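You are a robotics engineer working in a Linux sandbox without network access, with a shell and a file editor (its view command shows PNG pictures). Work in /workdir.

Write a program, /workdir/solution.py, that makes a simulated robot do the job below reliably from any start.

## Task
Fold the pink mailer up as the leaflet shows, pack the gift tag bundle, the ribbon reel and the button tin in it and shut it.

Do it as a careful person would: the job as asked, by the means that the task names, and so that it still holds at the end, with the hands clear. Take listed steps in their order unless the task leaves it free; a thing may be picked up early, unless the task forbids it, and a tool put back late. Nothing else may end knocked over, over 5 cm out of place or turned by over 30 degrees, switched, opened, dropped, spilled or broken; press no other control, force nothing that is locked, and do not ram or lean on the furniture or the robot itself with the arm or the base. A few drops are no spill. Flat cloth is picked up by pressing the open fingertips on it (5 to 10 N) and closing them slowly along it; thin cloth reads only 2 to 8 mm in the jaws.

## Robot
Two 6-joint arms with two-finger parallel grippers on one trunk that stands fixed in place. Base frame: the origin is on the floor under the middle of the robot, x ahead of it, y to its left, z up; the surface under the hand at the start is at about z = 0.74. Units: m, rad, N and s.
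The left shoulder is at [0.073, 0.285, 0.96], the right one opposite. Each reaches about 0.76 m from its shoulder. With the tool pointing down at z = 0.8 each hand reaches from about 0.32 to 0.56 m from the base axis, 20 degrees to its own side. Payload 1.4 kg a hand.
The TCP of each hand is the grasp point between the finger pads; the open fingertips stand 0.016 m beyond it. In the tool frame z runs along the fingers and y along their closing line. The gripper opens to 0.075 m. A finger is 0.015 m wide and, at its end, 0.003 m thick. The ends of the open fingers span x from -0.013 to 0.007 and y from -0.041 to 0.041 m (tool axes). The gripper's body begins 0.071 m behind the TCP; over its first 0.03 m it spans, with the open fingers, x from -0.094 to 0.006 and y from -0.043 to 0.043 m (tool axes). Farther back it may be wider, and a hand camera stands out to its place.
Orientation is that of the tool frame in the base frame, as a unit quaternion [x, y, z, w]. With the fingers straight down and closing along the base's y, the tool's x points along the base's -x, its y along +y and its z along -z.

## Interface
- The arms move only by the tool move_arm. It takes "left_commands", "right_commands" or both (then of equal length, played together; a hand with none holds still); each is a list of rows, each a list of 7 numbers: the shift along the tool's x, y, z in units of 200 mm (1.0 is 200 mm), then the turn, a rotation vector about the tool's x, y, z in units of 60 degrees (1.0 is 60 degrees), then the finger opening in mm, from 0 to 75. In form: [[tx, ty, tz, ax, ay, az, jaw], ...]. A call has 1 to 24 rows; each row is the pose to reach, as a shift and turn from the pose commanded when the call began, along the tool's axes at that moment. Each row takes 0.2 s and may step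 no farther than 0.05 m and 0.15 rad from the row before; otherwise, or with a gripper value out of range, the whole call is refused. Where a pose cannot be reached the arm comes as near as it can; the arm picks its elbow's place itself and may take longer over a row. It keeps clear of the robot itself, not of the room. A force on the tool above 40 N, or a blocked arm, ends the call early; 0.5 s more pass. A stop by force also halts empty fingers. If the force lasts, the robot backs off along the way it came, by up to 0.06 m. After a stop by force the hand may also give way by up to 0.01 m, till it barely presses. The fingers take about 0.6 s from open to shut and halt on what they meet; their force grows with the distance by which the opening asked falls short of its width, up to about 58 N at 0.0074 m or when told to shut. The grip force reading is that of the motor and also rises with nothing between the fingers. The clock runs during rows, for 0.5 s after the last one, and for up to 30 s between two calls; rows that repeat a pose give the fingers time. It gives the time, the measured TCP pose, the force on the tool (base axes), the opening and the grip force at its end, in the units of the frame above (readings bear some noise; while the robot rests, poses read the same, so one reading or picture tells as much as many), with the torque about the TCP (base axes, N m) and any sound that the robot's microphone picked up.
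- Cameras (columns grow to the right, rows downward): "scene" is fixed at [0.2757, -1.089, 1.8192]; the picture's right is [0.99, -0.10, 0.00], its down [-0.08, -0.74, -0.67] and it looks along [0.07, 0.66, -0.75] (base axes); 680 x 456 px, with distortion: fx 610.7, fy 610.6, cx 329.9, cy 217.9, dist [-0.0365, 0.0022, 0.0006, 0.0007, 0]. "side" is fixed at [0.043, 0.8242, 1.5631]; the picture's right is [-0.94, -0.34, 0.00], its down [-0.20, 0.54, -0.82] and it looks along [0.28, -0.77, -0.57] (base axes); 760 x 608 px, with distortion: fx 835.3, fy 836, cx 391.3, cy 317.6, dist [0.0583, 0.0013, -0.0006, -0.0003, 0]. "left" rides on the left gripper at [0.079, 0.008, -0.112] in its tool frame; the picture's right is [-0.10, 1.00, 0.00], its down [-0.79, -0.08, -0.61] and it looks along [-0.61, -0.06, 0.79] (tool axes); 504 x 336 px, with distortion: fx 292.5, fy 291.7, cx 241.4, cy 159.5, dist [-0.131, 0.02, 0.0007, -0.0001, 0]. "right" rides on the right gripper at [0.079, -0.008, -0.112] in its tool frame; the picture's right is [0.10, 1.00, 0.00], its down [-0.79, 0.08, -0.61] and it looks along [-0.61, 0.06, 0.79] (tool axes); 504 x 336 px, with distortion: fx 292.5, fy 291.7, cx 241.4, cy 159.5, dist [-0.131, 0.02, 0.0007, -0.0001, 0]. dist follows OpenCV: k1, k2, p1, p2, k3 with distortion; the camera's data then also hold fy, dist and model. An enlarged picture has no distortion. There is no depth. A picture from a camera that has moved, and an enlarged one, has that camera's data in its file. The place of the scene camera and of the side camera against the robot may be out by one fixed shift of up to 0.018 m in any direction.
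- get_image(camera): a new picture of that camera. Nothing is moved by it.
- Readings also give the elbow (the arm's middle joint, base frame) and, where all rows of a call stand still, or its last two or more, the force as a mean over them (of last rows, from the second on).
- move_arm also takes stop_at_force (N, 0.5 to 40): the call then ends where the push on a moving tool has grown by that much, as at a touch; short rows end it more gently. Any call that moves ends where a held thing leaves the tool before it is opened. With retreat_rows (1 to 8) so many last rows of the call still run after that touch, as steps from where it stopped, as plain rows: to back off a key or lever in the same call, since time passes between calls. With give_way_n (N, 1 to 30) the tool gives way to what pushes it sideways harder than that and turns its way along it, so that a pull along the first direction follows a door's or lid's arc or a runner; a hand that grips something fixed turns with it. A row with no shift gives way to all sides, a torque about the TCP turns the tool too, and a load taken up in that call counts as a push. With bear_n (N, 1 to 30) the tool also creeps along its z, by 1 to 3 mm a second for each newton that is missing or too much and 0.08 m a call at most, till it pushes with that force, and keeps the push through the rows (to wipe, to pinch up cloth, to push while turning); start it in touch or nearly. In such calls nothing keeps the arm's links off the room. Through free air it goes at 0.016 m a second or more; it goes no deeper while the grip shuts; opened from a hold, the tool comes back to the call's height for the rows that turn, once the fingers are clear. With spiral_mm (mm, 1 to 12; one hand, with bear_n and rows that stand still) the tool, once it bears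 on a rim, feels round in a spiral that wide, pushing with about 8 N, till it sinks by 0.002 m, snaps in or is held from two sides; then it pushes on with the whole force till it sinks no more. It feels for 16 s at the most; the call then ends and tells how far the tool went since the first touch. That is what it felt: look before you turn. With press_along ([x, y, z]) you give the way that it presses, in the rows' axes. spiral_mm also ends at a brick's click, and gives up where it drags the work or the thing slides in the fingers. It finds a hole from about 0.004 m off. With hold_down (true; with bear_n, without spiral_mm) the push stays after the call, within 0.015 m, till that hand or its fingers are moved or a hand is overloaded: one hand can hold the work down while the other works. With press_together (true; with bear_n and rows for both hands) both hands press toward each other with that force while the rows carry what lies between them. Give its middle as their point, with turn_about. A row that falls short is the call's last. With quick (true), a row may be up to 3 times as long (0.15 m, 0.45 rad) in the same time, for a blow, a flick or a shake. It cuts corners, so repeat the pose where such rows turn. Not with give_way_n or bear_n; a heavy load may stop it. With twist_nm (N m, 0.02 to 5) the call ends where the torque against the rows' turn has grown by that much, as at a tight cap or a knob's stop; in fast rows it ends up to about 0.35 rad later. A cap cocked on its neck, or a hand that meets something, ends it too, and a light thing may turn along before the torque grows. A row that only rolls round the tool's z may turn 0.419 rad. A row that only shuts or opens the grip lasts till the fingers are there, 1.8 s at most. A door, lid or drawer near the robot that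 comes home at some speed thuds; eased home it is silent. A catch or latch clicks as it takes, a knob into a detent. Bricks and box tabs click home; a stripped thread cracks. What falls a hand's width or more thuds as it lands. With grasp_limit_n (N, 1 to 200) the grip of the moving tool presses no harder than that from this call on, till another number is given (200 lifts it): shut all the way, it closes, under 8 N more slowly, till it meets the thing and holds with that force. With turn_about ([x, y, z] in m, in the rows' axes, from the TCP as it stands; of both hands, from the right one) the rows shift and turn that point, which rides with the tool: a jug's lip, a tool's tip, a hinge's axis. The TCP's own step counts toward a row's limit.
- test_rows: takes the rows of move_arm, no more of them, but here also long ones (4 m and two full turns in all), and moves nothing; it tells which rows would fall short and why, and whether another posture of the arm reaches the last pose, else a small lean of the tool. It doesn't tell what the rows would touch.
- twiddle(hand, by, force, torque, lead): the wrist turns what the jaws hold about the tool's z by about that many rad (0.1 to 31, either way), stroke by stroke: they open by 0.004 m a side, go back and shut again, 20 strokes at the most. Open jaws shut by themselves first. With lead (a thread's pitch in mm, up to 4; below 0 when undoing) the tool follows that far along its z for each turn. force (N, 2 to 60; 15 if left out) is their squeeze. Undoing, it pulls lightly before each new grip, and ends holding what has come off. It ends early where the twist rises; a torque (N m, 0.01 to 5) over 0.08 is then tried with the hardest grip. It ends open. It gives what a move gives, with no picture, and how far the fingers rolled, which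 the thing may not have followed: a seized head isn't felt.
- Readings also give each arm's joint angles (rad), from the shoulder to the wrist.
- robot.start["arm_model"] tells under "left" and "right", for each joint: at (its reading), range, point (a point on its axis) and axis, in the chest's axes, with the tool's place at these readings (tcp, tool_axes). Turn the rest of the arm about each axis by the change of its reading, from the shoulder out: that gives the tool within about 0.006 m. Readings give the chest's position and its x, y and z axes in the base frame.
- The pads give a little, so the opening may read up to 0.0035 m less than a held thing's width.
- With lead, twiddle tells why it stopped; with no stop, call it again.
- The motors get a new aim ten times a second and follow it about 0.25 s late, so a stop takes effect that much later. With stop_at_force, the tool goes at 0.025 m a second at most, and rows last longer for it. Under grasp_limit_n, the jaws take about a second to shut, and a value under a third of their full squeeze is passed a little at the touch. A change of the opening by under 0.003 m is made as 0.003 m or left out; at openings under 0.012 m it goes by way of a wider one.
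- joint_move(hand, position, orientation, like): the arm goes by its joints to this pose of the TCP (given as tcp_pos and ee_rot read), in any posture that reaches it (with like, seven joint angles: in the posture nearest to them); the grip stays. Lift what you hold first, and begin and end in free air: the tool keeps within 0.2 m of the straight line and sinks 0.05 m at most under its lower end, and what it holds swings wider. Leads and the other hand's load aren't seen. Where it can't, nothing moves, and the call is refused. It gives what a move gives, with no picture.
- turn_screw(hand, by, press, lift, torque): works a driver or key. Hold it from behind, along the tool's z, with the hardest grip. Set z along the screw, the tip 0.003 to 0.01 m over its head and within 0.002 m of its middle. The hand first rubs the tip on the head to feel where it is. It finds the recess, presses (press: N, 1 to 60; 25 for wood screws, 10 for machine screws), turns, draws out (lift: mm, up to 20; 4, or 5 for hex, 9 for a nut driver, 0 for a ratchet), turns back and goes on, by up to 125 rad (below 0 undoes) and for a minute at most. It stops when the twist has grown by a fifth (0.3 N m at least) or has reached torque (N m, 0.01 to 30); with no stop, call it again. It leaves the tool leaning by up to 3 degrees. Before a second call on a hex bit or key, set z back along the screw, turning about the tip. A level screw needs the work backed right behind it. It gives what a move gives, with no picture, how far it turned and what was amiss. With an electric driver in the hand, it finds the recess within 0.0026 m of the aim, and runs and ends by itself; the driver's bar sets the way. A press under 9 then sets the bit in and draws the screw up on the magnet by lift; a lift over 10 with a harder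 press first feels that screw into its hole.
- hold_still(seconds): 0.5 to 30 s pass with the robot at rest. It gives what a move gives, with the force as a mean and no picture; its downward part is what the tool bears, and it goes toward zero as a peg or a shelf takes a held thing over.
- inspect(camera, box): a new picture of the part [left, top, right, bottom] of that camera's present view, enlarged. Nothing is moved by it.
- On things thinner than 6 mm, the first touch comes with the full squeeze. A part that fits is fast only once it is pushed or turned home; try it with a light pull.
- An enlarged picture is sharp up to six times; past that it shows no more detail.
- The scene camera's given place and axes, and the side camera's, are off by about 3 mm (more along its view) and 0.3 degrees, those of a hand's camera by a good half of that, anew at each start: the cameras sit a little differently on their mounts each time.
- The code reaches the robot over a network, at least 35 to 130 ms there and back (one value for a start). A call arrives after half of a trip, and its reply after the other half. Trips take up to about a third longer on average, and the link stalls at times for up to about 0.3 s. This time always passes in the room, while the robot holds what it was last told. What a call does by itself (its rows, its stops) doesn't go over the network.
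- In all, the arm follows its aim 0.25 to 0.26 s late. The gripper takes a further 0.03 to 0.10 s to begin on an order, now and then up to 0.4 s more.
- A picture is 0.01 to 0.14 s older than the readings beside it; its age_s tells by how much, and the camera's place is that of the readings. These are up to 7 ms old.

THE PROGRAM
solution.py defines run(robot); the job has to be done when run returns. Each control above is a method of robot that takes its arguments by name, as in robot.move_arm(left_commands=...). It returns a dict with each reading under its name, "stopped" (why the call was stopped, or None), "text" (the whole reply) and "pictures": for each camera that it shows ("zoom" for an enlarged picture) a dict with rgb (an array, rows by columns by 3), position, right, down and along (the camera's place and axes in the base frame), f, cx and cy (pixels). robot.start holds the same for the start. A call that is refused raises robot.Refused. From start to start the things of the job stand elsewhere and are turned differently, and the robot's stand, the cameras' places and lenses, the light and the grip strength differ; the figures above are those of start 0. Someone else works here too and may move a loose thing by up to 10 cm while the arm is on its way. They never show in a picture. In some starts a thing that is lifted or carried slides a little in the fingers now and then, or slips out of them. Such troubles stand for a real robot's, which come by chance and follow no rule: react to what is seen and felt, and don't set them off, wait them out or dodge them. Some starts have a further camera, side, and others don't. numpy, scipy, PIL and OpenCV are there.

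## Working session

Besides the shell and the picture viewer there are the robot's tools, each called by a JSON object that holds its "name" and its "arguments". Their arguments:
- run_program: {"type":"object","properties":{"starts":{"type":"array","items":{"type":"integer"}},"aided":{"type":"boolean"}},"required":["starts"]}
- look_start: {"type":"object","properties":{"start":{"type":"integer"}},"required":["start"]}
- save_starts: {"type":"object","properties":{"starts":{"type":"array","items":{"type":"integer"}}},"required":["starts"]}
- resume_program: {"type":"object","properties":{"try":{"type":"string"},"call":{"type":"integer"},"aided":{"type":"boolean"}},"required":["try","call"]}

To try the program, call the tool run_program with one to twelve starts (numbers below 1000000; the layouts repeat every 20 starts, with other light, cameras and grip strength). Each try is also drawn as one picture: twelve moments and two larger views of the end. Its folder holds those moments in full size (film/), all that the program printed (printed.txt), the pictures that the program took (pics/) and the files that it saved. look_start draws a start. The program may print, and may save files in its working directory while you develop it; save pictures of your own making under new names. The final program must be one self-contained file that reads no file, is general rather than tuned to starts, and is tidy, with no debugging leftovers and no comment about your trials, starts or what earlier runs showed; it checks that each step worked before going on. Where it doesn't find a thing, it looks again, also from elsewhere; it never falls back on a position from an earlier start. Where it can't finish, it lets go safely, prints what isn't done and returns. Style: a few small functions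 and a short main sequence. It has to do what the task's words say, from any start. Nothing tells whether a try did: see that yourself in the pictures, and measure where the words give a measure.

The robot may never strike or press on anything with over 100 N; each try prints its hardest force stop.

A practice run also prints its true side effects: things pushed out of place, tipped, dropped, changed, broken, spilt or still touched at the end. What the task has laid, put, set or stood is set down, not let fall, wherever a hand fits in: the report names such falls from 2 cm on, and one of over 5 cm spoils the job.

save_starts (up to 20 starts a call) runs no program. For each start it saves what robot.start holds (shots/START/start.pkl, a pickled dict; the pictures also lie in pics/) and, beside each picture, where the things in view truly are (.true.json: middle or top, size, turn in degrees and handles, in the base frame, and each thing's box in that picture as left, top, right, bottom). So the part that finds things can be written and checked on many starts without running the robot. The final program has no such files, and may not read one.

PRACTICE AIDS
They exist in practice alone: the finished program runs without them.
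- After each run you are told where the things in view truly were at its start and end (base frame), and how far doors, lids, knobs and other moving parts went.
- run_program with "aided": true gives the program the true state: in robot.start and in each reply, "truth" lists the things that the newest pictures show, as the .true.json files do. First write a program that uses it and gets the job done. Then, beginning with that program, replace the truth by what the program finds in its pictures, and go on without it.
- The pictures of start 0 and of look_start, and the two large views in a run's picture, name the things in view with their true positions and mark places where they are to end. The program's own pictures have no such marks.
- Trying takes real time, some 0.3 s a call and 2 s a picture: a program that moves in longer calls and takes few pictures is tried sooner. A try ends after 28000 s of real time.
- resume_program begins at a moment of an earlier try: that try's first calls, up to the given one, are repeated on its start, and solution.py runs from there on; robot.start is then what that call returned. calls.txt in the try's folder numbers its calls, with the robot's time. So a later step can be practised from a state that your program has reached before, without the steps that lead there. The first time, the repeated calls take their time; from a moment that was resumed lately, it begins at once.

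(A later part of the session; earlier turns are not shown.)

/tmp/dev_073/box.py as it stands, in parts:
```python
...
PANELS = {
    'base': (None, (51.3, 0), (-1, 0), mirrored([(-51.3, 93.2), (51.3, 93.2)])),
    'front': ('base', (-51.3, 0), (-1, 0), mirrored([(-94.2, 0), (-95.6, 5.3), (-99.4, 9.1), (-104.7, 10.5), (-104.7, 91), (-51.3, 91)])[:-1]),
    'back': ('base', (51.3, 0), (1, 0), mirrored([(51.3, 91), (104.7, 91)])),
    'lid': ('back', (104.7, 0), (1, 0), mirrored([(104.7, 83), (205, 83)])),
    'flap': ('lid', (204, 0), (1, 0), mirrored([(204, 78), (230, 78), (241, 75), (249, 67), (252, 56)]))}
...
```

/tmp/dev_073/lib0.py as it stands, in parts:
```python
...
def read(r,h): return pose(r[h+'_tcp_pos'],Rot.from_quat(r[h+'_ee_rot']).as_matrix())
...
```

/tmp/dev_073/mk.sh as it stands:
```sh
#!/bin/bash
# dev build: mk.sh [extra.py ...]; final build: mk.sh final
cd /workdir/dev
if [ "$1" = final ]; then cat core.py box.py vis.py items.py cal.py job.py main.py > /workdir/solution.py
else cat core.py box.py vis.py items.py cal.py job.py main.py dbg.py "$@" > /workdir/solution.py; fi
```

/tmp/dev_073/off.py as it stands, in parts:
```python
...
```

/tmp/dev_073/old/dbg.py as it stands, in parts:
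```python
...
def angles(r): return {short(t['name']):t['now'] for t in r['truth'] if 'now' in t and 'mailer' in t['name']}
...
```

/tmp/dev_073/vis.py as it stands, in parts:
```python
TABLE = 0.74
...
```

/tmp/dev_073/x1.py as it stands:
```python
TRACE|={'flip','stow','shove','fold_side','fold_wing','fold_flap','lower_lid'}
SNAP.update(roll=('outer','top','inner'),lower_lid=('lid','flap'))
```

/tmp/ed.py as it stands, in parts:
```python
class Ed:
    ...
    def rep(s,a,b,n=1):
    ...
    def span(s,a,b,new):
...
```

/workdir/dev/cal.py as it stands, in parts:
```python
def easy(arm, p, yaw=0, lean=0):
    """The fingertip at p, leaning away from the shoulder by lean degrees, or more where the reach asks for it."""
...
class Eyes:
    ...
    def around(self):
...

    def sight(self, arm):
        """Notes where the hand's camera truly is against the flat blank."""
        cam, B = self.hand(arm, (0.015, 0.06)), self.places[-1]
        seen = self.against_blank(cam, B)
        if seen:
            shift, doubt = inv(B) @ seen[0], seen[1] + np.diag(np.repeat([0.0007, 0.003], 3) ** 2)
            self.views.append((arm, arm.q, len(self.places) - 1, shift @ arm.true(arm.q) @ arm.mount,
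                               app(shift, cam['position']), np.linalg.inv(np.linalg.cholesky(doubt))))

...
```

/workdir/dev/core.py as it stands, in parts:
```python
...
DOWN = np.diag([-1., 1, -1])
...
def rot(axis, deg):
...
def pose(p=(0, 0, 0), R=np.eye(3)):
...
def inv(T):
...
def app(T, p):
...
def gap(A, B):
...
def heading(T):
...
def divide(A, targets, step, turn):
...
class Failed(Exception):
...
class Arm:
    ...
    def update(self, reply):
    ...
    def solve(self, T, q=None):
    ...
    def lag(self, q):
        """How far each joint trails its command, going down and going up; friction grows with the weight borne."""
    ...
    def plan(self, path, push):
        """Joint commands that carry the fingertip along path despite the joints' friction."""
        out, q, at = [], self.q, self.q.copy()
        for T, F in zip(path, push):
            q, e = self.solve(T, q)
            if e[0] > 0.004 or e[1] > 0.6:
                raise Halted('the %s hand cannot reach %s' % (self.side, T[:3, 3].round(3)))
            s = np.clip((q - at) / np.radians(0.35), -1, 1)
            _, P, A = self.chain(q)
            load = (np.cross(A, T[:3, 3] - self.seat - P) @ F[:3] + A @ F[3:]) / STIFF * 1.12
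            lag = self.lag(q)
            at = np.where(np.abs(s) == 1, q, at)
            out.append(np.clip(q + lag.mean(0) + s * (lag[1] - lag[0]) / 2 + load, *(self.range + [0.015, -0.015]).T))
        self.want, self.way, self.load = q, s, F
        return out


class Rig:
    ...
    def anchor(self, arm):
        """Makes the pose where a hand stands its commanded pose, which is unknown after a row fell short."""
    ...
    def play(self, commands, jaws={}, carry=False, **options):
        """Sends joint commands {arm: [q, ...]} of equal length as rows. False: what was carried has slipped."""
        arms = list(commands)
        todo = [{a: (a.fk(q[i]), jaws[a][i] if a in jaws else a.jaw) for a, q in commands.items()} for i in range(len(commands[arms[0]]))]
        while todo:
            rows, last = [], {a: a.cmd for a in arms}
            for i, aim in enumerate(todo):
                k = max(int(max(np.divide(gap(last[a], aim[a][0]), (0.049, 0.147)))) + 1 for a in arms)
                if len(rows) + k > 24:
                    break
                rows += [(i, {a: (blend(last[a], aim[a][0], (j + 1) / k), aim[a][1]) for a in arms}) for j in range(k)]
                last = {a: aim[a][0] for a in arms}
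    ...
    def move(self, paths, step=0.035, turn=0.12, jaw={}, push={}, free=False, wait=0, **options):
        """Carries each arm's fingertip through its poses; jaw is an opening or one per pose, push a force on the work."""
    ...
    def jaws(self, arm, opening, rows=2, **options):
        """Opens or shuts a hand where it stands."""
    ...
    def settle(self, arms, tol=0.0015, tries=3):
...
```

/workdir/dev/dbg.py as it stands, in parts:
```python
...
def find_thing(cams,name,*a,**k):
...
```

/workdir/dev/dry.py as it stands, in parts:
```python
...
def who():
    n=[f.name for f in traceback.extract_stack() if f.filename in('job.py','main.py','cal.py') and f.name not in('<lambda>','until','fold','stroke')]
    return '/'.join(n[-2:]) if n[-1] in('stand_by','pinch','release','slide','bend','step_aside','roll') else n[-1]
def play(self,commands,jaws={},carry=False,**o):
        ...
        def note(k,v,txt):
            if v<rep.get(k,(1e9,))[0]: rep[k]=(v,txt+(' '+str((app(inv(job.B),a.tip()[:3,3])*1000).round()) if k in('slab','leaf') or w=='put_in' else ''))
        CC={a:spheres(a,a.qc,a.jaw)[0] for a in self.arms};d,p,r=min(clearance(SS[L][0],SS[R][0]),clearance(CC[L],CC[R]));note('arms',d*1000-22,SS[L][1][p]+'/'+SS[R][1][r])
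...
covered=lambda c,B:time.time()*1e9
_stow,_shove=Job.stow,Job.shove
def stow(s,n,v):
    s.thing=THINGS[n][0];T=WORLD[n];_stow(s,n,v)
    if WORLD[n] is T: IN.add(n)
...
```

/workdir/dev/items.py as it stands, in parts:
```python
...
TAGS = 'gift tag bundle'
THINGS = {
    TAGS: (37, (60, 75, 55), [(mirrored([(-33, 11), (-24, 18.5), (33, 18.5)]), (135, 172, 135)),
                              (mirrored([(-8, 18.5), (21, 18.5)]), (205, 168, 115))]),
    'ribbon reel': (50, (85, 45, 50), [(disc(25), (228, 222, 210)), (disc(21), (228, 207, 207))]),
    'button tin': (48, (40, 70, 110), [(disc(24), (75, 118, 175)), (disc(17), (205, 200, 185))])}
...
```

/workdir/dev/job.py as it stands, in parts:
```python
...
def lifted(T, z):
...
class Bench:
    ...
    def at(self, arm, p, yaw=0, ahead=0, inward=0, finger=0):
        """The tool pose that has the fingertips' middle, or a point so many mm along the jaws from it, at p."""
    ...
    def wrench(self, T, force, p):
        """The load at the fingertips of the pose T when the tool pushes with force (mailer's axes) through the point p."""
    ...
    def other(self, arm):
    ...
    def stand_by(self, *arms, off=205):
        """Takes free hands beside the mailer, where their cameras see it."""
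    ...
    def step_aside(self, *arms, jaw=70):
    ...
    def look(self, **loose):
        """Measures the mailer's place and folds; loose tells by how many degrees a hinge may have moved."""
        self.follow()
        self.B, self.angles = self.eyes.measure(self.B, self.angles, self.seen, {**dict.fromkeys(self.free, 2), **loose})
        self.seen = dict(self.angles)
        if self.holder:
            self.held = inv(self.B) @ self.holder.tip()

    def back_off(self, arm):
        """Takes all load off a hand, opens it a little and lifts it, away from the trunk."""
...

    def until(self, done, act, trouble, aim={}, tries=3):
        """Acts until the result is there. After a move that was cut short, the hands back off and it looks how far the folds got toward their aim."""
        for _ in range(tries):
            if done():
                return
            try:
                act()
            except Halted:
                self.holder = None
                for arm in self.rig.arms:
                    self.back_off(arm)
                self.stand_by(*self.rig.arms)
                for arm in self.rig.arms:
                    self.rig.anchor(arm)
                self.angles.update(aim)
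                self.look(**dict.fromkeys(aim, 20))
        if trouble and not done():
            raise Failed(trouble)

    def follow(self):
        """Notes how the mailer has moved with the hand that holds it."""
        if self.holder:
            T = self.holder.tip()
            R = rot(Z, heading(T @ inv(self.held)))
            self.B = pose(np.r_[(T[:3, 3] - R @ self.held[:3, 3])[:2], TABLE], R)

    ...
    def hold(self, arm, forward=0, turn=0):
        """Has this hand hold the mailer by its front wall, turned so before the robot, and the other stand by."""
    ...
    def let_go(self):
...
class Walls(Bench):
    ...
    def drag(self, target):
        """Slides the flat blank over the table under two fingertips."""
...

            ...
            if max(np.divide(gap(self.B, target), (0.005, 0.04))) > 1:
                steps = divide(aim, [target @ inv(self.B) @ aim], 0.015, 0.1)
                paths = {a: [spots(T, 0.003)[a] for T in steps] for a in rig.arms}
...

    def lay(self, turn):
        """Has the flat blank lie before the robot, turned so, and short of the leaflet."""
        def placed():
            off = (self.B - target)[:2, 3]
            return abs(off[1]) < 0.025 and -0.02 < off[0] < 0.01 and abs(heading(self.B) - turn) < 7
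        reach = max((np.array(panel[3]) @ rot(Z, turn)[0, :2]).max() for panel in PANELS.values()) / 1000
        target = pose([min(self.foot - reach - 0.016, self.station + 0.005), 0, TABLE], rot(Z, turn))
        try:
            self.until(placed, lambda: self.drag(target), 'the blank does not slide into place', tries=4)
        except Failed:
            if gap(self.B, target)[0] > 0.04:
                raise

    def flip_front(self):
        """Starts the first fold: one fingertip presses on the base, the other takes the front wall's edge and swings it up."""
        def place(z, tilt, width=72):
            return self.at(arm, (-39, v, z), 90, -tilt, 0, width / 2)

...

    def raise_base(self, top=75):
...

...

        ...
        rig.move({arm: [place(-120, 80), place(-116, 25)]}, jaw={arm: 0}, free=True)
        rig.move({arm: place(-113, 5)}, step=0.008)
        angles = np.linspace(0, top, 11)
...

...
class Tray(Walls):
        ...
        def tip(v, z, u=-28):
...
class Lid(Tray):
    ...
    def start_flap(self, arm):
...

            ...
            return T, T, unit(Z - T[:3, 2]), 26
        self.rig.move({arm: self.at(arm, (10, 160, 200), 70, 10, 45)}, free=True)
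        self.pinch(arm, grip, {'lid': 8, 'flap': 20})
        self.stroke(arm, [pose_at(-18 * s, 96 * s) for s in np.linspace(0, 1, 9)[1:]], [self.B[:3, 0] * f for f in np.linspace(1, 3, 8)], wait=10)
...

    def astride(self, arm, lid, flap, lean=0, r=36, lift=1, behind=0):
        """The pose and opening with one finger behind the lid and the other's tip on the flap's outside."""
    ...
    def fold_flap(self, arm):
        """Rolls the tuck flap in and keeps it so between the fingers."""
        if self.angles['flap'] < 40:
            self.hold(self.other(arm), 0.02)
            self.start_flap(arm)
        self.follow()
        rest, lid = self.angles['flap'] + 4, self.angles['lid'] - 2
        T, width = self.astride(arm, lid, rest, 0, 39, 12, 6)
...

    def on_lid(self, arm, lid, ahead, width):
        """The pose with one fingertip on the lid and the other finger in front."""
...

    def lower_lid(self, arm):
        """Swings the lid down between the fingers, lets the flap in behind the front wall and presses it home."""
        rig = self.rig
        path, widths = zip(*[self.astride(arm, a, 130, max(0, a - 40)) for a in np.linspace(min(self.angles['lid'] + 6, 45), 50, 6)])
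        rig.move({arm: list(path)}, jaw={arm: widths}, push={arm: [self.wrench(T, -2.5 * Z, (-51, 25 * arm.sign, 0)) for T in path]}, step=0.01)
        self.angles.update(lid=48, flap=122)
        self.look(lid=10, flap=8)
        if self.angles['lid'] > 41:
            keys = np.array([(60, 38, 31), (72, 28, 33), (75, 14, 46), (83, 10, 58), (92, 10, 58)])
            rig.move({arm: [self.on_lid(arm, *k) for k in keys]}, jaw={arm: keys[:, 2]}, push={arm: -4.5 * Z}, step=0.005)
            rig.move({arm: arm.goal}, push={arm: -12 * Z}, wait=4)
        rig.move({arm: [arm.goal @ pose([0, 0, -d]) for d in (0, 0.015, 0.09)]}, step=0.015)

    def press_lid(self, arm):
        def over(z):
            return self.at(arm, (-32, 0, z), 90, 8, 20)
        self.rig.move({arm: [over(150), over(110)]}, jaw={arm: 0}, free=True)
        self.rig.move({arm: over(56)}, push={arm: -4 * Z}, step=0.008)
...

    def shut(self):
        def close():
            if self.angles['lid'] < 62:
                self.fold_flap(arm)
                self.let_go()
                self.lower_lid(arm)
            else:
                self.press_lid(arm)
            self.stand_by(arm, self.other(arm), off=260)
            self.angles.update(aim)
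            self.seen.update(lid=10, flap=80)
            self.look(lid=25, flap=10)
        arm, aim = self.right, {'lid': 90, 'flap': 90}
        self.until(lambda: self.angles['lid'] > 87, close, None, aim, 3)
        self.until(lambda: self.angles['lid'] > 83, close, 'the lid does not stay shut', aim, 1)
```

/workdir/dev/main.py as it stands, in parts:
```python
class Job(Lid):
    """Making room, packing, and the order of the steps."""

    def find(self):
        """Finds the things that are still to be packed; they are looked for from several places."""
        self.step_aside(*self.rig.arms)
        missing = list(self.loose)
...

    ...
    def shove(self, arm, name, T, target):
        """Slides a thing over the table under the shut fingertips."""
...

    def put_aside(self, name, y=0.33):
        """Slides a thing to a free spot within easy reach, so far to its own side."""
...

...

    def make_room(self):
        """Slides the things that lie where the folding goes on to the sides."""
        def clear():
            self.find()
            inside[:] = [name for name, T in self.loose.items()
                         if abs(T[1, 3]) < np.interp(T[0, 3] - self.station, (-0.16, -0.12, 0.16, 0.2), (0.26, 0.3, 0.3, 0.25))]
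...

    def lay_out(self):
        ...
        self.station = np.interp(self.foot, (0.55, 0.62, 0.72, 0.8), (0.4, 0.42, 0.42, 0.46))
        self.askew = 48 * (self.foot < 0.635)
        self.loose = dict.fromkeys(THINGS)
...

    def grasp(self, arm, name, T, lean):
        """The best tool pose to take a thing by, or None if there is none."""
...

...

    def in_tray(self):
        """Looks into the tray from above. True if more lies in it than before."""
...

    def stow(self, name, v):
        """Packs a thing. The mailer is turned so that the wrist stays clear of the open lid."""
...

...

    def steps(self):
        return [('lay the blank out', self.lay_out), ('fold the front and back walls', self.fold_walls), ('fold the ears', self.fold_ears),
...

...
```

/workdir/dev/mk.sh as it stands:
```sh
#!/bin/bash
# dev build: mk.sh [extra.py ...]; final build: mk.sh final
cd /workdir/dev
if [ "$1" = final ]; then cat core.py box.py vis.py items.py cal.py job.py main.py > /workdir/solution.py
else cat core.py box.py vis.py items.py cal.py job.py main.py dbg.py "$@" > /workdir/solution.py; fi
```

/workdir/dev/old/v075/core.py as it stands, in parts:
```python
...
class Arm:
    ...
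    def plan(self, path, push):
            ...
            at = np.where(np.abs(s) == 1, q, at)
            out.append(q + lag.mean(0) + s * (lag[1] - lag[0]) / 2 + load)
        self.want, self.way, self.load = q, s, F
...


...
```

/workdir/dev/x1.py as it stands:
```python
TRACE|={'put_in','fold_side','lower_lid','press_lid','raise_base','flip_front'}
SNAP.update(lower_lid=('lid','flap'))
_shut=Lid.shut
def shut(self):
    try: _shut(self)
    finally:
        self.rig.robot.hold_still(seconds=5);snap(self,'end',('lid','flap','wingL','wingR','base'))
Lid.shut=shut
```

```bash
cd /workdir/dev; mkdir -p old/v078; cp core.py box.py vis.py items.py cal.py job.py main.py dbg.py old/v078/; cat > e1.py <<'E'
from ed import Ed
c=Ed('core.py')
c.rep("""out.append(np.clip(q + lag.mean(0) + s * (lag[1] - lag[0]) / 2 + load, *(self.range + [0.015, -0.015]).T))""","""out.append(q + lag.mean(0) + s * (lag[1] - lag[0]) / 2 + load)""")
c.rep("""        arms = list(commands)
        todo =""","""        arms, commands = list(commands), {a: np.clip(q, *(a.range + [0.025, -0.025]).T) for a, q in commands.items()}
        todo =""")
j=Ed('job.py')
j.span("    def until(self","    def follow(self",'''    def recover(self):
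        """After a move that was cut short, both hands back off and stand by."""
        self.holder = None
        for arm in self.rig.arms:
            self.back_off(arm)
        self.stand_by(*self.rig.arms)
        for arm in self.rig.arms:
            self.rig.anchor(arm)

    def until(self, done, act, trouble, aim={}, tries=3):
        """Acts until the result is there. After a move that was cut short, it looks how far the folds got toward their aim."""
        for _ in range(tries):
            if done():
                return
            try:
                act()
            except Halted:
                self.recover()
                self.angles.update(aim)
                self.look(**dict.fromkeys(aim, 20))
        if trouble and not done():
            raise Failed(trouble)

''')
j.rep("""steps = divide(aim, [target @ inv(self.B) @ aim], 0.015, 0.1)""","""steps = divide(aim, [target @ inv(self.B) @ aim], 0.015, 0.1)""")
j.span("    def lower_lid(self","    def press_lid(self",'''    def lower_lid(self, arm):
        """Swings the lid down between the fingers, lets the flap in behind the front wall and presses it home."""
        rig = self.rig
        path, widths = zip(*[self.astride(arm, a, 130, -7) for a in np.linspace(min(self.angles['lid'] + 6, 45), 52, 7)])
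        rig.move({arm: list(path)}, jaw={arm: widths}, push={arm: [self.wrench(T, -2.5 * Z, (-51, 25 * arm.sign, 0)) for T in path]}, step=0.01, wait=3)
        self.angles.update(lid=50, flap=134)
        self.seen.update(lid=30, flap=134)
        self.look(lid=10, flap=8)
        if self.angles['lid'] > 41 and self.angles['flap'] > 110:
            keys = np.array([(54, 48, 31), (60, 38, 31), (72, 28, 33), (75, 14, 46), (83, 10, 58), (92, 10, 58)])
            rig.move({arm: [self.on_lid(arm, *k) for k in keys]}, jaw={arm: keys[:, 2]}, push={arm: -4.5 * Z}, step=0.005)
            rig.move({arm: arm.goal}, push={arm: -12 * Z}, wait=4)
        else:
            rig.move({arm: arm.goal}, jaw={arm: 70}, wait=2)
        rig.move({arm: [arm.goal @ pose([0, 0, -d]) for d in (0, 0.015, 0.09)]}, step=0.015)

''')
j.span("    def shut(self",None,'''    def shut(self):
        def close():
            try:
                if self.angles['lid'] < 62:
                    self.fold_flap(arm)
                    self.let_go()
                    self.lower_lid(arm)
                else:
                    self.press_lid(arm)
                self.stand_by(arm, self.other(arm))
            except Halted:
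                self.recover()
            self.angles.update(lid=75, flap=84)
            self.seen.update(lid=10, flap=84)
            self.look(lid=25, flap=10)
        arm = self.right
        self.until(lambda: self.angles['flap'] > 40, lambda: self.start_flap(arm), 'the tuck flap does not bend', {'flap': 50})
        self.until(lambda: self.angles['lid'] > 87, close, None, tries=3)
        self.until(lambda: self.angles['lid'] > 83, close, 'the lid does not stay shut', tries=1)
''')
j.rep("""        if self.angles['flap'] < 40:
            self.hold(self.other(arm), 0.02)
            self.start_flap(arm)
        self.follow()
""","""        self.follow()
""")
j.rep("""        self.rig.move({arm: self.at(arm, (10, 160, 200), 70, 10, 45)}, free=True)
""","""        self.hold(self.other(arm), 0.02)
        self.rig.move({arm: self.at(arm, (10, 160, 200), 70, 10, 45)}, free=True)
""")
m=Ed('main.py')
m.span("    def find(self)","    def sight(self",'''    def find(self, *names):
        """Finds these things, if need be from several places, and notes any other loose one that shows."""
        self.step_aside(*self.rig.arms)
        missing = list(self.loose)
        for least, y in ((0.8, 0.45), (0.8, 0.18), (0.78, 0.3), (0.75, 0.55), (0.72, 0.3), (0.69, 0.3)):
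            cams = self.eyes.around()
            found = {name: find_thing(cams, name, (self.foot / 2 + 0.08, 0, TABLE), (self.foot / 2 - 0.08, 0.7), least) for name in missing}
            self.loose.update({name: T for name, T in found.items() if T is not None})
            missing = [name for name in names if name in missing and found[name] is None]
            if not missing:
                return
            self.rig.move({a: easy(a, np.array([0.33, y * a.sign, 0.97])) for a in self.rig.arms}, free=True)
        raise Failed('the %s is not in sight' % missing[0])

''')
m.span("    def put_aside(self","    def make_room(self",'''    def fetch(self, arm, name, target):
        """Brings a far thing nearer between the fingers."""
        if self.pick(arm, name, *self.STRETCHED):
            G = pose([*target, TABLE + 0.004], rot(-Y, self.STRETCHED[0]) @ DOWN)
            if self.rig.move({arm: [lifted(arm.goal, 0.015), lifted(G, 0.015)]}, step=0.02, carry=True):
                self.rig.move({arm: G}, step=0.006)
            self.rig.jaws(arm, 70, grasp_limit_n=200)
            self.rig.move({arm: [lifted(arm.goal, z) for z in (0.03, 0.1)]})

    def put_aside(self, name, y=0.33):
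        """Brings a thing to a free spot within easy reach, so far to its own side."""
        T = self.loose[name]
        arm = self.left if T[1, 3] > 0 else self.right
        others = [P[:2, 3] for n, P in self.loose.items() if n != name]
        far = np.linalg.norm((T[:3, 3] - arm.points[0])[:2]) > 0.56 and self.grasp(arm, name, T, *self.STRETCHED) is not None

        def room(spot):
            way = np.linspace(T[:2, 3], spot, 8)[2:]
            return min([0.085] + [np.linalg.norm(way - p, axis=1).min() for p in others]) - 0.05 * np.linalg.norm(spot - T[:2, 3])
        first, last = (0.42, 0.48) if far else (0.37, 0.48) if name == TAGS else (0.3, 0.52)
        target = max((np.array([x, y * arm.sign]) for x in np.linspace(max(self.foot - 0.355, first), last, 9)), key=room)
        if far:
            self.fetch(arm, name, target)
        else:
            self.shove(arm, name, T, target)

''')
m.rep("""            self.find()
            inside""","""            self.find(*THINGS)
            inside""")
m.rep('''the order of the steps."""
''','''the order of the steps."""

    # The tool's lean at the end of the arm's reach, and by how much the jaws may then have to turn a thing.
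    STRETCHED = (45, 40)
''')
m.rep("self.askew = 48 * (self.foot < 0.635)","self.askew = np.interp(self.foot, (0.56, 0.6), (56, 48)) * (self.foot < 0.635)")
m.span("    def grasp(self","    def in_tray(self",'''    def grasp(self, arm, name, T, lean, slack=0):
        """The best tool pose to take a thing by, or None if there is none."""
        options = []
        turns = [(heading(T) + end + d, abs(d)) for end in (0, 180) for d in np.arange(-slack, slack + 1, 10)]
        for yaw, skew in turns if name == TAGS else [(-arm.sign * yaw, 0) for yaw in range(-45, 136, 15)]:
            G = pose(T[:3, 3], rot(Z, yaw)) @ pose([0, 0, 0.004], rot(-Y, lean) @ DOWN)
            q, (off, askew) = arm.solve(lifted(G, 0.04), arm.rest)
            ease = np.r_[q - arm.range[:, 0], arm.range[:, 1] - q, q[2] - 0.45, 0.5].min()
            fingers = app(G, [[0, y, 0] for y in (-0.04, 0.04)])
            room = min([np.linalg.norm(fingers - P[:3, 3], axis=1).min() for n, P in self.loose.items() if n != name] + [0.05])
            body = app(G, [[0.09, 0, -0.14], [-0.098, 0, -0.073], [-0.044, 0, -0.19], [0, 0.05, -0.03], [0, -0.05, -0.03]])
            clear = self.angles['front'] < 45 or (np.abs(app(inv(self.B), body)[:, :2]) > [0.09, 0.15]).any(1).all()
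            if off < 0.001 and askew < 0.03 and ease > 0.17 and room > 0.036 and clear and body[:, 0].min() > 0.19:
                options.append((ease + 20 * room - 0.001 * abs(heading(G @ pose(R=DOWN))) - 0.008 * skew, G))
        return max(options, key=lambda o: o[0])[1] if options else None

    def pick(self, arm, name, *how):
        """Takes a thing off the table. True if the hand holds it."""
        rig, T, width = self.rig, self.loose[name], THINGS[name][0]
        T = self.sight(arm, name, T, self.grasp(arm, name, T, *how), 72)
        G = None if T is None else self.grasp(arm, name, T, *how)
        if G is not None:
            rig.move({arm: lifted(G, 0.03)})
            rig.settle([arm], 0.002, 2)
            rig.move({arm: G}, step=0.008)
            rig.jaws(arm, width + 12)
            rig.jaws(arm, 0, 4, grasp_limit_n=18)
            if abs(arm.width - width + 1.5) < 4:
                return True
            rig.jaws(arm, 72, grasp_limit_n=200)
        rig.move({arm: [lifted(arm.goal, z) for z in (0.02, 0.08)]})
        return False

    def put_in(self, arm, name, side, yaw, lean):
        """Carries a thing round the open lid and sets it down in the tray's middle, or a finger's width from the side wall that it has touched."""
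        def place(u, v, z):
            return self.at(arm, (u, v * side * arm.sign, z), yaw, lean * (yaw == 0), lean * (yaw != 0))

        def carry(path, step):
            return rig.move({arm: path}, step=step, carry=True) and arm.width > width - 8 and not rig.settle([arm], 0.002, 2)
        rig, width, v = self.rig, THINGS[name][0], 40
        way = [self.at(arm, p, yaw, lean * (yaw == 0), lean * (yaw != 0)) for p in ((-30, 215, 80), (-22, 120, 82))]
        if carry([lifted(arm.goal, 0.015), lifted(arm.goal, 0.04), *way, place(-10, v, 80)], 0.025):
            if carry([place(-7, v, 45), place(-5, 45, 29), place(-4, 68, 27)], 0.006):
                v = 1000 * abs(app(inv(self.B), arm.tip()[:3, 3])[1]) - 14
                carry([place(-3, v + 6, 14), place(-2, v, 9), place(-2, v, 6.5)], 0.005)
        rig.jaws(arm, width + 6, grasp_limit_n=200)
        if app(inv(self.B), arm.goal[:3, 3])[2] < 0.06:
            rig.move({arm: [lifted(arm.goal, 0.018), place(-7, v, 45), place(-12, v, 80), *way[::-1]]}, step=0.015)
        self.B = self.B @ pose(0.008 * side * Y)

''')
m.span("    def stow(self","    def steps(self",'''    def stow(self, name, side):
        """Packs a thing, or first brings it to where it can be taken. The mailer is turned so that the wrist stays clear of the open lid."""
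        yaw, lean = (0, 33) if name == TAGS else (90, 23)
        self.find(name)
        T = self.loose[name]
        arm = self.left if T[1, 3] > 0 else self.right
        sign = -arm.sign if name == TAGS else arm.sign
        if heading(self.B) * sign < 28:
            self.hold(self.left if sign > 0 else self.right, turn=40 * sign)
            self.let_go()
            self.look()
        if self.grasp(arm, name, T, lean) is None:
            self.put_aside(name, 0.26 if abs(T[1, 3]) > 0.3 else 0.33)
        elif self.pick(arm, name, lean):
            self.taken = True
            self.put_in(arm, name, side, yaw, lean)
            self.stand_by(*self.rig.arms, off=240)
            self.look()

    def pack(self):
        self.hold(self.right, turn=-40)
        self.let_go()
        self.look()
        self.filled = 0
        for name, side in zip(THINGS, (0, 1, -1)):
            self.taken = False
            self.until(lambda: self.taken and self.in_tray(), lambda: self.stow(name, side), 'the %s does not get into the mailer' % name, tries=7)
            del self.loose[name]
        self.stand_by(*self.rig.arms)

''')
E
python3 e1.py; cat ed.py; grep -n "drag\|lay" ../runs/078_start98/log.txt | cut -c1-170 | head -30
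```

```text
class Ed:
    def __init__(s,f): s.p='/workdir/dev/'+f;s.s=open(s.p).read()
    def rep(s,a,b,n=1):
        assert s.s.count(a)==n,(a,s.s.count(a));s.s=s.s.replace(a,b);s.save()
    def span(s,a,b,new):
        i=s.s.index(a);j=s.s.index(b,i) if b else len(s.s);s.s=s.s[:i]+new+s.s[j:];s.save()
    def save(s): open(s.p,'w').write(s.s)
22:  85 look drag/look (281.0 34.6 16.7) err(0.2 0.3 -0.0)
23:  95 look drag/look (279.5 2.0 2.6) moved(-6.6 0.7 3.7) err(-0.9 -0.2 -0.1)
27: 121 look drag/look (281.5 3.0 2.6) err(-0.0 -0.2 -0.0)
28: 132 look drag/look (304.7 -3.4 39.8) moved(-12.3 9.0 -6.7) err(-0.5 -0.7 0.2)
```

```bash
cd /workdir/runs; for d in 078_start*; do echo -n "$d: "; grep "look drag/look" $d/log.txt | sed 's/.*drag\/look //; s/ err.*//' | paste - - | tr '\t\n' '> '; echo; done | sed 's/moved/ m/g; s/\.[0-9]//g'
```

```text
078_start80: (334 -104 -3)>(365 -13 -2)  m(-16 -16 2) (361 -15 -3)>(370 -1 -2)  m(-10 -3 1) 
078_start82: (312 -74 1)>(306 -5 -2)  m(-9 -4 0) (306 -4 -2)>(329 2 33)  m(-8 13 -10) (328 3 33)>(333 1 43)  m(-6 8 -0) 
078_start83: (393 100 1)>(381 8 -2)  m(-8 5 0) 
078_start85: (343 -167 33)>(315 -22 5)  m(-9 -24 8) (312 -23 6)>(320 -3 -0)  m(-8 -1 1) (321 -5 -0)>(351 7 34)  m(-1 13 -9) (351 7 34)>(360 16 40)  m(8 8 -2) 
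078_start87: 
078_start89: (482 72 -44)>(422 22 -16)  m(-13 20 -14) (422 22 -16)>(422 7 -8)  m(-15 3 -4) (413 10 -9)>(426 1 -5)  m(-12 1 -1) 
078_start93: (387 -0 -28)>(382 4 -8)  m(-3 3 -5) 
078_start94: (426 -113 9)>(403 -25 4)  m(-19 -27 7) (402 -26 4)>(408 -5 -0)  m(-16 -6 4) (400 -6 -0)>(413 1 -3)  m(-13 -0 1) (404 0 -4)>(414 0 -3)  m(-12 0 0) 
078_start98: (281 34 16)>(279 2 2)  m(-6 0 3) (281 3 2)>(304 -3 39)  m(-12 9 -6) 
078_start99: (375 73 0)>(383 9 -2)  m(-9 6 0) 
```

```bash
cd /workdir/dev; cat > e1.py <<'E'
from ed import Ed
j=Ed('job.py')
j.span("    def lay(self","    def flip_front(self",'''    def lay(self, turn):
        """Has the flat blank lie before the robot, turned so, and short of the leaflet. The fingertips creep on the card, so they aim past the place."""
        def placed():
            off = (self.B - target)[:2, 3]
            return abs(off[1]) < 0.025 and -0.012 - 0.008 * (target[0, 3] > 0.35) < off[0] < 0.012 and abs(heading(self.B) - turn) < 5.5

        def drag():
            self.drag(pose([target[0, 3] + 0.008, -0.12 * self.B[1, 3], TABLE], rot(Z, turn + 0.15 * (turn - heading(self.B)))))
        reach = max((np.array(panel[3]) @ rot(Z, turn)[0, :2]).max() for panel in PANELS.values()) / 1000
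        target = pose([min(self.foot - reach - 0.016, self.station + 0.005), 0, TABLE], rot(Z, turn))
        try:
            self.until(placed, drag, 'the blank does not slide into place', tries=4)
        except Failed:
            if gap(self.B, target)[0] > 0.04:
                raise

''')
j.rep("rig.move({arm: place(-113, 5)}, step=0.008)","rig.move({arm: place(-113, 3.5)}, step=0.008)")
m=Ed('main.py')
m.span("        def place(u, v, z):\n            return self.at(arm, (u, v * side","        rig.jaws(arm, width + 6",'''        def place(u, v, z, mirror=side * arm.sign):
            return self.at(arm, (u, v * mirror, z), yaw, lean * (yaw == 0), lean * (yaw != 0))

        def carry(path, step):
            if rig.move({arm: path}, step=step, carry=True) and arm.width > width - 8:
                rig.settle([arm], 0.002, 2)
                return True
        rig, width, v = self.rig, THINGS[name][0], 40
        way = [place(-30, 215, 80, 1), place(-22, 120, 82, 1)]
        if (carry([lifted(arm.goal, 0.015), lifted(arm.goal, 0.04), *way, place(-10, v, 80)], 0.025)
                and carry([place(-7, v, 45), place(-5, 45, 29), place(-4, 68, 27)], 0.006)):
            v = 1000 * abs(app(inv(self.B), arm.tip()[:3, 3])[1]) - 14
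            carry([place(-3, v + 6, 14), place(-2, v, 9), place(-2, v, 6.5)], 0.005)
''')
E
python3 e1.py; sed -i "s/def stow(s,n,v):/def stow(s,n,v):/; s/^_stow,_shove=Job.stow,Job.shove/_stow,_shove=Job.stow,Job.shove\n_fetch=Job.fetch\ndef fetch(s,a,n,t): print('fetch',n,t);s.thing=THINGS[n][0];_fetch(s,a,n,t);WORLD[n]=pose([*t,TABLE])\nJob.fetch=fetch/" dry.py; bash dryall.sh 2>&1 | cut -c1-220
```

```text
== 0.56
FAILED the lid does not stay shut ['<module>', 'shut', 'until']
survey                     arms=6(finger/finger)
find/step_aside            joint=9(LJ4)
drag                       arms=10(j5/j5) joint=9(RJ4)
drag/stand_by              joint=9(RJ4) askew=1(R)
flip_front/step_aside      joint=9(RJ4)
flip_front                 jump=5(L)
flip_front/stand_by        jump=10(L)
raise_base                 arms=14(rail/finger) joint=5(RJ6) askew=1(R) box=14(Rfinger:front) boxleaf=7()
raise_base/stand_by        joint=6(RJ6) askew=5(R) boxleaf=7()
fold_front/pinch           joint=6(RJ6) askew=2(R) boxleaf=7()
fold_front                 joint=6(RJ6)
fold_front/bend            table=-7(Rrail)
fold_front/stand_by        boxleaf=6()
fold_back/pinch            boxleaf=6()
let_go/release             arms=-1(finger/finger) boxleaf=6()
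let_go/stand_by            boxleaf=6()
fold_back/bend             boxleaf=6()
fold_back/release          boxleaf=6()
hold/stand_by              joint=9(LJ4)
seat_tab                   arms=13(finger/finger) box=11(Lfinger:flap)
put_in                     boxfinger=11(Rfinger:lid [-10.  40.  80.])
stow/stand_by              joint=9(LJ4) box=-12(Rfinger:flap)
pack/stand_by              joint=9(LJ4)
start_flap                 arms=3(finger/finger)
fold_flap                  arms=10(j5/finger) joint=9(RJ4)
rows 2459.5 -> 491.90000000000003 s
== 0.605
FAILED the lid does not stay shut ['<module>', 'shut', 'until']
survey                     arms=6(finger/finger)
find/step_aside            joint=9(LJ4)
drag                       joint=9(RJ4)
drag/stand_by              joint=9(RJ4) askew=5(R)
flip_front/step_aside      joint=9(RJ4)
flip_front                 jump=3(L)
flip_front/stand_by        jump=2(L)
raise_base                 arms=14(rail/finger) joint=6(RJ6) box=14(Rfinger:front) boxleaf=5()
raise_base/stand_by        joint=6(RJ6) boxleaf=5()
fold_front/pinch           joint=6(RJ6) boxleaf=5()
fold_front                 joint=6(RJ6)
fold_front/bend            table=-7(Rrail)
let_go/release             arms=-1(finger/finger)
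hold/stand_by              joint=9(LJ4)
seat_tab                   arms=13(finger/finger) box=11(Lfinger:flap)
put_in                     boxfinger=11(Rfinger:lid [-10.  40.  80.])
stow/stand_by              joint=9(LJ4) box=-11(Rfinger:flap)
pack/stand_by              joint=9(LJ4)
start_flap                 arms=3(finger/finger)
fold_flap                  arms=11(j5/finger) joint=9(RJ4)
rows 2449.5 -> 489.90000000000003 s
== 0.705
FAILED the lid does not stay shut ['<module>', 'shut', 'until']
survey                     arms=3(finger/finger)
find/step_aside            joint=9(LJ4)
flip_front                 joint=9(RJ4)
raise_base                 arms=11(rail/finger) box=14(Rfinger:front) boxleaf=14()
raise_base/stand_by        boxleaf=14()
fold_front/pinch           boxleaf=14()
fold_front/bend            table=-7(Rrail)
let_go/release             arms=-1(finger/finger)
hold/stand_by              joint=9(LJ4)
fold_ear                   joint=9(LJ4)
seat_tab                   arms=13(finger/finger) box=11(Lfinger:flap)
put_in                     boxfinger=11(Rfinger:lid [-10.  40.  80.])
stow/stand_by              joint=9(LJ4) box=-11(Rfinger:flap)
pack/stand_by              joint=9(LJ4)
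start_flap                 arms=3(finger/finger)
fold_flap                  arms=12(j5/finger) joint=9(RJ4)
rows 2322.0 -> 464.40000000000003 s
== 0.77
FAILED the lid does not stay shut ['<module>', 'shut', 'until']
survey                     arms=1(finger/finger)
find/step_aside            joint=9(LJ4)
flip_front                 joint=9(RJ4) askew=2(R)
raise_base                 arms=9(rail/finger) box=14(Rfinger:front)
fold_front/bend            table=-7(Rrail)
let_go/release             arms=-1(finger/finger)
hold/stand_by              joint=9(LJ4)
fold_ear                   joint=9(LJ4)
seat_tab                   arms=13(finger/finger) box=11(Lfinger:flap)
put_in                     boxfinger=11(Rfinger:lid [-10.  40.  80.])
stow/stand_by              joint=9(LJ4) box=-6(Rfinger:flap)
pack/stand_by              joint=9(LJ4)
start_flap                 arms=3(finger/finger)
start_flap/pinch           joint=9(RJ4)
fold_flap                  jump=7(L) arms=14(j5/finger) joint=8(RJ4)
rows 2330.0 -> 466.0 s
```

```bash
cd /workdir/dev; sed -i "s/if k in('slab','leaf') or w=='put_in' else/if k in('slab','leaf','box') or w=='put_in' else/; s/^Eyes.measure=.*/Eyes.measure=lambda s,B,angles,before,loose:(B,{**angles,'lid':91} if angles['lid']==75 else dict(angles))/" dry.py; python3 dry.py 0.705 0.4 -0.05 15 "((.649,.013,-175),(.337,-.422,0),(.465,-.52,0))" | cut -c1-200
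```

```text
fetch gift tag bundle [0.48 0.33]
survey                     arms=3(finger/finger)
find/step_aside            joint=9(LJ4)
pick                       box=-3(Lfinger:flap [257.  -4.   4.])
flip_front                 joint=9(RJ4)
raise_base                 arms=11(rail/finger) box=14(Rfinger:front [-116.  -25.   25.]) boxleaf=14()
raise_base/stand_by        boxleaf=14()
fold_front/pinch           boxleaf=14()
fold_front/bend            table=-7(Rrail)
let_go/release             arms=-1(finger/finger)
hold/stand_by              joint=9(LJ4)
fold_ear                   joint=9(LJ4)
seat_tab                   arms=13(finger/finger) box=11(Lfinger:flap [ -5.  81. 104.])
put_in                     boxfinger=11(Rfinger:lid [-10.  40.  80.])
stow/stand_by              joint=9(LJ4) box=-11(Rfinger:flap [  1. -75. 100.])
pack/stand_by              joint=9(LJ4)
start_flap                 arms=3(finger/finger)
fold_flap                  arms=12(j5/finger) joint=9(RJ4)
rows 2274.5 -> 454.90000000000003 s
```

```bash
cd /workdir/dev; sed -i "s/'until','fold','stroke')\]/'until','fold','stroke','carry')]/" dry.py; python3 dry.py 0.705 0.4 -0.05 15 "((.649,.013,-175),(.337,-.422,0),(.465,-.52,0))" | grep "put_in\|stow\|pick\|fetch\|lid\|FAIL" | cut -c1-200; python3 dry.py 0.56 | grep "put_in\|stow\|pick\|fetch\|lid\|FAIL\|flip\|raise" | cut -c1-200
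```

```text
fetch gift tag bundle [0.48 0.33]
pick                       box=-3(Lfinger:flap [257.  -4.   4.])
put_in                     boxrail=9(Rrail:wingL [-2. 54.  7.]) boxfinger=-1(Rfinger:innerR [ -4. -68.  27.]) boxj5=12(Rj5:flap [ -2. -54.   7.])
stow/stand_by              joint=9(LJ4)
flip_front/step_aside      joint=9(RJ4)
flip_front                 jump=5(L)
flip_front/stand_by        jump=10(L)
raise_base                 arms=14(rail/finger) joint=5(RJ6) askew=1(R) box=14(Rfinger:front [-116.  -25.   25.]) boxleaf=7()
raise_base/stand_by        joint=6(RJ6) askew=5(R) boxleaf=7()
put_in                     boxrail=9(Rrail:wingL [-2. 54.  7.]) boxj5=14(Rj5:flap [ -2. -54.   7.]) boxfinger=-1(Rfinger:innerR [ -4. -68.  27.])
stow/stand_by              joint=9(LJ4)
```

```bash
cd /workdir/dev; sed -i "1s/.*/TRACE|={'put_in','fold_side','lower_lid','press_lid','raise_base','flip_front','fetch'}/" x1.py; ./mk.sh x1.py; python3 -c "import ast;ast.parse(open('/workdir/solution.py').read())"
```

```text
(no output)
```

{"name": "run_program", "arguments": {"starts": [100,102,103,105,107,109,112,113,114,117,118,119], "aided": true}}

```text
start 100: the program ran to its end; ended at 503 s after 344 calls; force stops 0; side effects: mailer front is still touched; picture: runs/079_start100/film.png
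truly, at the start (base frame, m): pink mailer middle [0.334, -0.105, 0.741], turned -94.0 degrees; gift tag bundle middle [0.321, 0.162, 0.748], turned -96.0 degrees; pink mailer inside top [0.338, -0.105, 0.743], turned -94.0 degrees; ribbon reel middle [0.456, -0.371, 0.748], turned 135.0 degrees; button tin middle [0.429, -0.527, 0.748], turned -59.0 degrees; pink mailer left front ear middle [0.266, 0.013, 0.741], turned to -0.0 degrees (shut 90.0, open 0.0); pink mailer left outer wall middle [0.343, 0.015, 0.741], turned to -0.0 degrees (shut 90.0, open 0.0); pink mailer left wall top middle [0.345, 0.044, 0.741], turned to -0.0 degrees (shut 90.0, open 0.0); pink mailer front wall middle [0.256, -0.099, 0.741], turned to 0.0 degrees (shut 90.0, open 0.0); pink mailer left inner wall middle [0.347, 0.073, 0.741], turned to 0.0 degrees (shut 90.0, open 0.0); pink mailer left back ear middle [0.419, 0.001, 0.741], turned to 0.0 degrees (shut 90.0, open 0.0); pink mailer back wall middle [0.412, -0.111, 0.741], turned to -0.0 degrees (shut 90.0, open 0.0); cage door middle [0.383, -0.793, 0.8], turned -90.0 degrees; pink mailer right front ear middle [0.249, -0.211, 0.741], turned to -0.0 degrees (shut 90.0, open 0.0); pink mailer left lid wing middle [0.496, -0.016, 0.741], turned to 0.0 degrees (shut 90.0, open 0.0); pink mailer right outer wall middle [0.325, -0.225, 0.741], turned to -0.0 degrees (shut 90.0, open 0.0)
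truly, at the end (base frame, m): pink mailer middle [0.418, -0.027, 0.771], turned -91.0 degrees; gift tag bundle middle [0.377, 0.329, 0.748], turned -90.0 degrees; pink mailer inside top [0.422, -0.026, 0.773], turned -91.0 degrees; ribbon reel middle [0.456, -0.371, 0.748], turned 135.0 degrees; button tin middle [0.429, -0.527, 0.748], turned -59.0 degrees; pink mailer left front ear middle [0.391, 0.067, 0.766], turned to 91.1 degrees (shut 90.0, open 0.0); pink mailer front wall middle [0.367, -0.017, 0.796], turned to 90.0 degrees (shut 90.0, open 0.0); pink mailer right wall top middle [0.415, -0.146, 0.848], turned to 3.1 degrees (shut 90.0, open 0.0); pink mailer right inner wall middle [0.416, -0.134, 0.873], turned to 63.7 degrees (shut 90.0, open 0.0); pink mailer left outer wall middle [0.42, 0.088, 0.741], turned to 18.7 degrees (shut 90.0, open 0.0); pink mailer left back ear middle [0.449, 0.066, 0.767], turned to 89.5 degrees (shut 90.0, open 0.0); pink mailer right outer wall middle [0.416, -0.13, 0.823], turned to 37.5 degrees (shut 90.0, open 0.0); pink mailer left wall top middle [0.421, 0.118, 0.742], turned to 0.2 degrees (shut 90.0, open 0.0); pink mailer back wall middle [0.47, -0.019, 0.797], turned to 89.0 degrees (shut 90.0, open 0.0); pink mailer right front ear middle [0.387, -0.105, 0.824], turned to 84.6 degrees (shut 90.0, open 0.0); pink mailer right back ear middle [0.446, -0.107, 0.825], turned to 83.5 degrees (shut 90.0, open 0.0)
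truly, parts that move: pink mailer left front ear turns from 90 (shut) to 0 (open) degrees: -0 at the start, -51.6 to 158.1 on the way, 91.1 at the end; pink mailer left outer wall turns from 90 (shut) to 0 (open) degrees: -0 at the start, -0 to 19.8 on the way, 18.7 at the end; pink mailer left wall top turns from 90 (shut) to 0 (open) degrees: -0 at the start, -0 to 0.5 on the way, 0.2 at the end; pink mailer front wall turns from 90 (shut) to 0 (open) degrees: 0 at the start, 0 to 154.4 on the way, 90 at the end; pink mailer left inner wall turns from 90 (shut) to 0 (open) degrees: 0 at the start, 0 to 0 on the way, -0 at the end; pink mailer left back ear turns from 90 (shut) to 0 (open) degrees: 0 at the start, -39.4 to 156.2 on the way, 89.5 at the end; pink mailer back wall turns from 90 (shut) to 0 (open) degrees: -0 at the start, -0 to 150.6 on the way, 89 at the end; pink mailer right front ear turns from 90 (shut) to 0 (open) degrees: -0 at the start, -51.6 to 162.8 on the way, 84.6 at the end
FAILED the right side wall does not lock @ fold_sides

start 102: the program ran to its end; ended at 1000 s after 806 calls; force stops 0; side effects: none; picture: runs/079_start102/film.png
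truly, at the start (base frame, m): pink mailer middle [0.323, -0.071, 0.741], turned -88.0 degrees; gift tag bundle middle [0.275, 0.243, 0.748], turned 82.0 degrees; pink mailer inside top [0.327, -0.071, 0.743], turned -88.0 degrees; ribbon reel middle [0.437, -0.261, 0.748], turned 76.0 degrees; button tin middle [0.34, -0.343, 0.748], turned 172.0 degrees; pink mailer left front ear middle [0.243, 0.038, 0.741], turned to -0.0 degrees (shut 90.0, open 0.0); pink mailer left outer wall middle [0.319, 0.049, 0.741], turned to -0.0 degrees (shut 90.0, open 0.0); pink mailer left wall top middle [0.318, 0.079, 0.741], turned to -0.0 degrees (shut 90.0, open 0.0); pink mailer left inner wall middle [0.317, 0.108, 0.741], turned to -0.0 degrees (shut 90.0, open 0.0); pink mailer front wall middle [0.246, -0.074, 0.741], turned to 0.0 degrees (shut 90.0, open 0.0); pink mailer left back ear middle [0.396, 0.044, 0.741], turned to 0.0 degrees (shut 90.0, open 0.0); pink mailer back wall middle [0.401, -0.069, 0.741], turned to -0.0 degrees (shut 90.0, open 0.0); pink mailer right inner wall middle [0.329, -0.25, 0.741], turned to 0.0 degrees (shut 90.0, open 0.0); pink mailer right wall top middle [0.328, -0.221, 0.741], turned to -0.0 degrees (shut 90.0, open 0.0); pink mailer right outer wall middle [0.327, -0.191, 0.741], turned to -0.0 degrees (shut 90.0, open 0.0); pink mailer left lid wing middle [0.475, 0.035, 0.741], turned to 0.0 degrees (shut 90.0, open 0.0)
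truly, at the end (base frame, m): pink mailer middle [0.5, 0.001, 0.741], turned -57.0 degrees; gift tag bundle middle [0.504, 0.007, 0.751], turned 33.0 degrees; pink mailer inside top [0.503, 0.004, 0.743], turned -57.0 degrees; ribbon reel middle [0.462, 0.048, 0.751], turned -156.0 degrees; button tin middle [0.52, -0.041, 0.751], turned -138.0 degrees; pink mailer right lid wing middle [0.543, -0.065, 0.813], turned to 97.5 degrees (shut 90.0, open 0.0); pink mailer right front ear middle [0.525, -0.09, 0.766], turned to 89.5 degrees (shut 90.0, open 0.0); pink mailer right wall top middle [0.549, -0.074, 0.795], turned to 77.9 degrees (shut 90.0, open 0.0); pink mailer left lid wing middle [0.456, 0.069, 0.813], turned to 94.7 degrees (shut 90.0, open 0.0); pink mailer left wall top middle [0.45, 0.077, 0.795], turned to 86.6 degrees (shut 90.0, open 0.0); pink mailer tuck flap middle [0.463, -0.022, 0.846], turned to 76.1 degrees (shut 90.0, open 0.0); pink mailer right outer wall middle [0.551, -0.077, 0.768], turned to 89.6 degrees (shut 90.0, open 0.0); pink mailer right inner wall middle [0.547, -0.071, 0.77], turned to 101.2 degrees (shut 90.0, open 0.0); pink mailer left outer wall middle [0.449, 0.08, 0.768], turned to 89.5 degrees (shut 90.0, open 0.0); pink mailer left front ear middle [0.426, 0.061, 0.766], turned to 89.4 degrees (shut 90.0, open 0.0); pink mailer left inner wall middle [0.453, 0.074, 0.769], turned to 92.6 degrees (shut 90.0, open 0.0)
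truly, parts that move: pink mailer left front ear turns from 90 (shut) to 0 (open) degrees: -0 at the start, -47.4 to 159.4 on the way, 89.4 at the end; pink mailer left outer wall turns from 90 (shut) to 0 (open) degrees: -0 at the start, -0 to 90.5 on the way, 89.5 at the end; pink mailer left wall top turns from 90 (shut) to 0 (open) degrees: -0 at the start, -1.2 to 99.2 on the way, 86.6 at the end; pink mailer left inner wall turns from 90 (shut) to 0 (open) degrees: -0 at the start, -1 to 109.9 on the way, 92.6 at the end; pink mailer front wall turns from 90 (shut) to 0 (open) degrees: 0 at the start, 0 to 153.2 on the way, 90.6 at the end; pink mailer left back ear turns from 90 (shut) to 0 (open) degrees: 0 at the start, -32.9 to 154.2 on the way, 89.4 at the end; pink mailer back wall turns from 90 (shut) to 0 (open) degrees: -0 at the start, -0 to 148.6 on the way, 91 at the end; pink mailer right inner wall turns from 90 (shut) to 0 (open) degrees: 0 at the start, -0.1 to 109 on the way, 101.2 at the end
FAILED the lid does not stay shut @ shut/shut

start 103: the program ran to its end; ended at 503 s after 339 calls; force stops 0; side effects: mailer front is still touched; picture: runs/079_start103/film.png
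truly, at the start (base frame, m): pink mailer middle [0.39, 0.101, 0.741], turned -89.0 degrees; gift tag bundle middle [0.385, 0.432, 0.748], turned 170.0 degrees; pink mailer inside top [0.394, 0.101, 0.743], turned -89.0 degrees; ribbon reel middle [0.351, -0.343, 0.748], turned -16.0 degrees; button tin middle [0.357, -0.255, 0.748], turned 14.0 degrees; pink mailer right inner wall middle [0.394, -0.078, 0.741], turned to 0.0 degrees (shut 90.0, open 0.0); pink mailer right front ear middle [0.316, -0.013, 0.741], turned to -0.0 degrees (shut 90.0, open 0.0); pink mailer right wall top middle [0.393, -0.049, 0.741], turned to -0.0 degrees (shut 90.0, open 0.0); pink mailer right outer wall middle [0.392, -0.019, 0.741], turned to -0.0 degrees (shut 90.0, open 0.0); pink mailer left front ear middle [0.31, 0.211, 0.741], turned to -0.0 degrees (shut 90.0, open 0.0); pink mailer front wall middle [0.312, 0.099, 0.741], turned to 0.0 degrees (shut 90.0, open 0.0); pink mailer left outer wall middle [0.387, 0.221, 0.741], turned to -0.0 degrees (shut 90.0, open 0.0); pink mailer left wall top middle [0.386, 0.251, 0.741], turned to -0.0 degrees (shut 90.0, open 0.0); pink mailer right back ear middle [0.469, -0.009, 0.741], turned to 0.0 degrees (shut 90.0, open 0.0); pink mailer left inner wall middle [0.385, 0.28, 0.741], turned to -0.0 degrees (shut 90.0, open 0.0); pink mailer left back ear middle [0.463, 0.215, 0.741], turned to 0.0 degrees (shut 90.0, open 0.0)
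truly, at the end (base frame, m): pink mailer middle [0.415, 0.001, 0.741], turned -90.0 degrees; gift tag bundle middle [0.385, 0.432, 0.748], turned 170.0 degrees; ribbon reel middle [0.351, -0.343, 0.748], turned -16.0 degrees; button tin middle [0.517, -0.33, 0.748], turned 15.0 degrees; pink mailer left front ear middle [0.386, 0.09, 0.766], turned to 92.7 degrees (shut 90.0, open 0.0); pink mailer front wall middle [0.364, 0.001, 0.768], turned to 90.3 degrees (shut 90.0, open 0.0); pink mailer left back ear middle [0.447, 0.093, 0.769], turned to 84.6 degrees (shut 90.0, open 0.0); pink mailer left outer wall middle [0.414, 0.121, 0.742], turned to 0.5 degrees (shut 90.0, open 0.0); pink mailer left wall top middle [0.414, 0.151, 0.742], turned to 0.9 degrees (shut 90.0, open 0.0); pink mailer back wall middle [0.469, 0.001, 0.768], turned to 83.8 degrees (shut 90.0, open 0.0); pink mailer lid middle [0.477, 0.001, 0.844], turned to 0.6 degrees (shut 90.0, open 0.0); pink mailer left lid wing middle [0.479, 0.102, 0.844], turned to -7.5 degrees (shut 90.0, open 0.0); pink mailer right lid wing middle [0.477, -0.1, 0.845], turned to 1.2 degrees (shut 90.0, open 0.0); pink mailer left inner wall middle [0.414, 0.18, 0.743], turned to 0.2 degrees (shut 90.0, open 0.0); pink mailer right inner wall middle [0.415, -0.085, 0.77], turned to 100.0 degrees (shut 90.0, open 0.0); pink mailer right wall top middle [0.416, -0.089, 0.795], turned to 79.1 degrees (shut 90.0, open 0.0)
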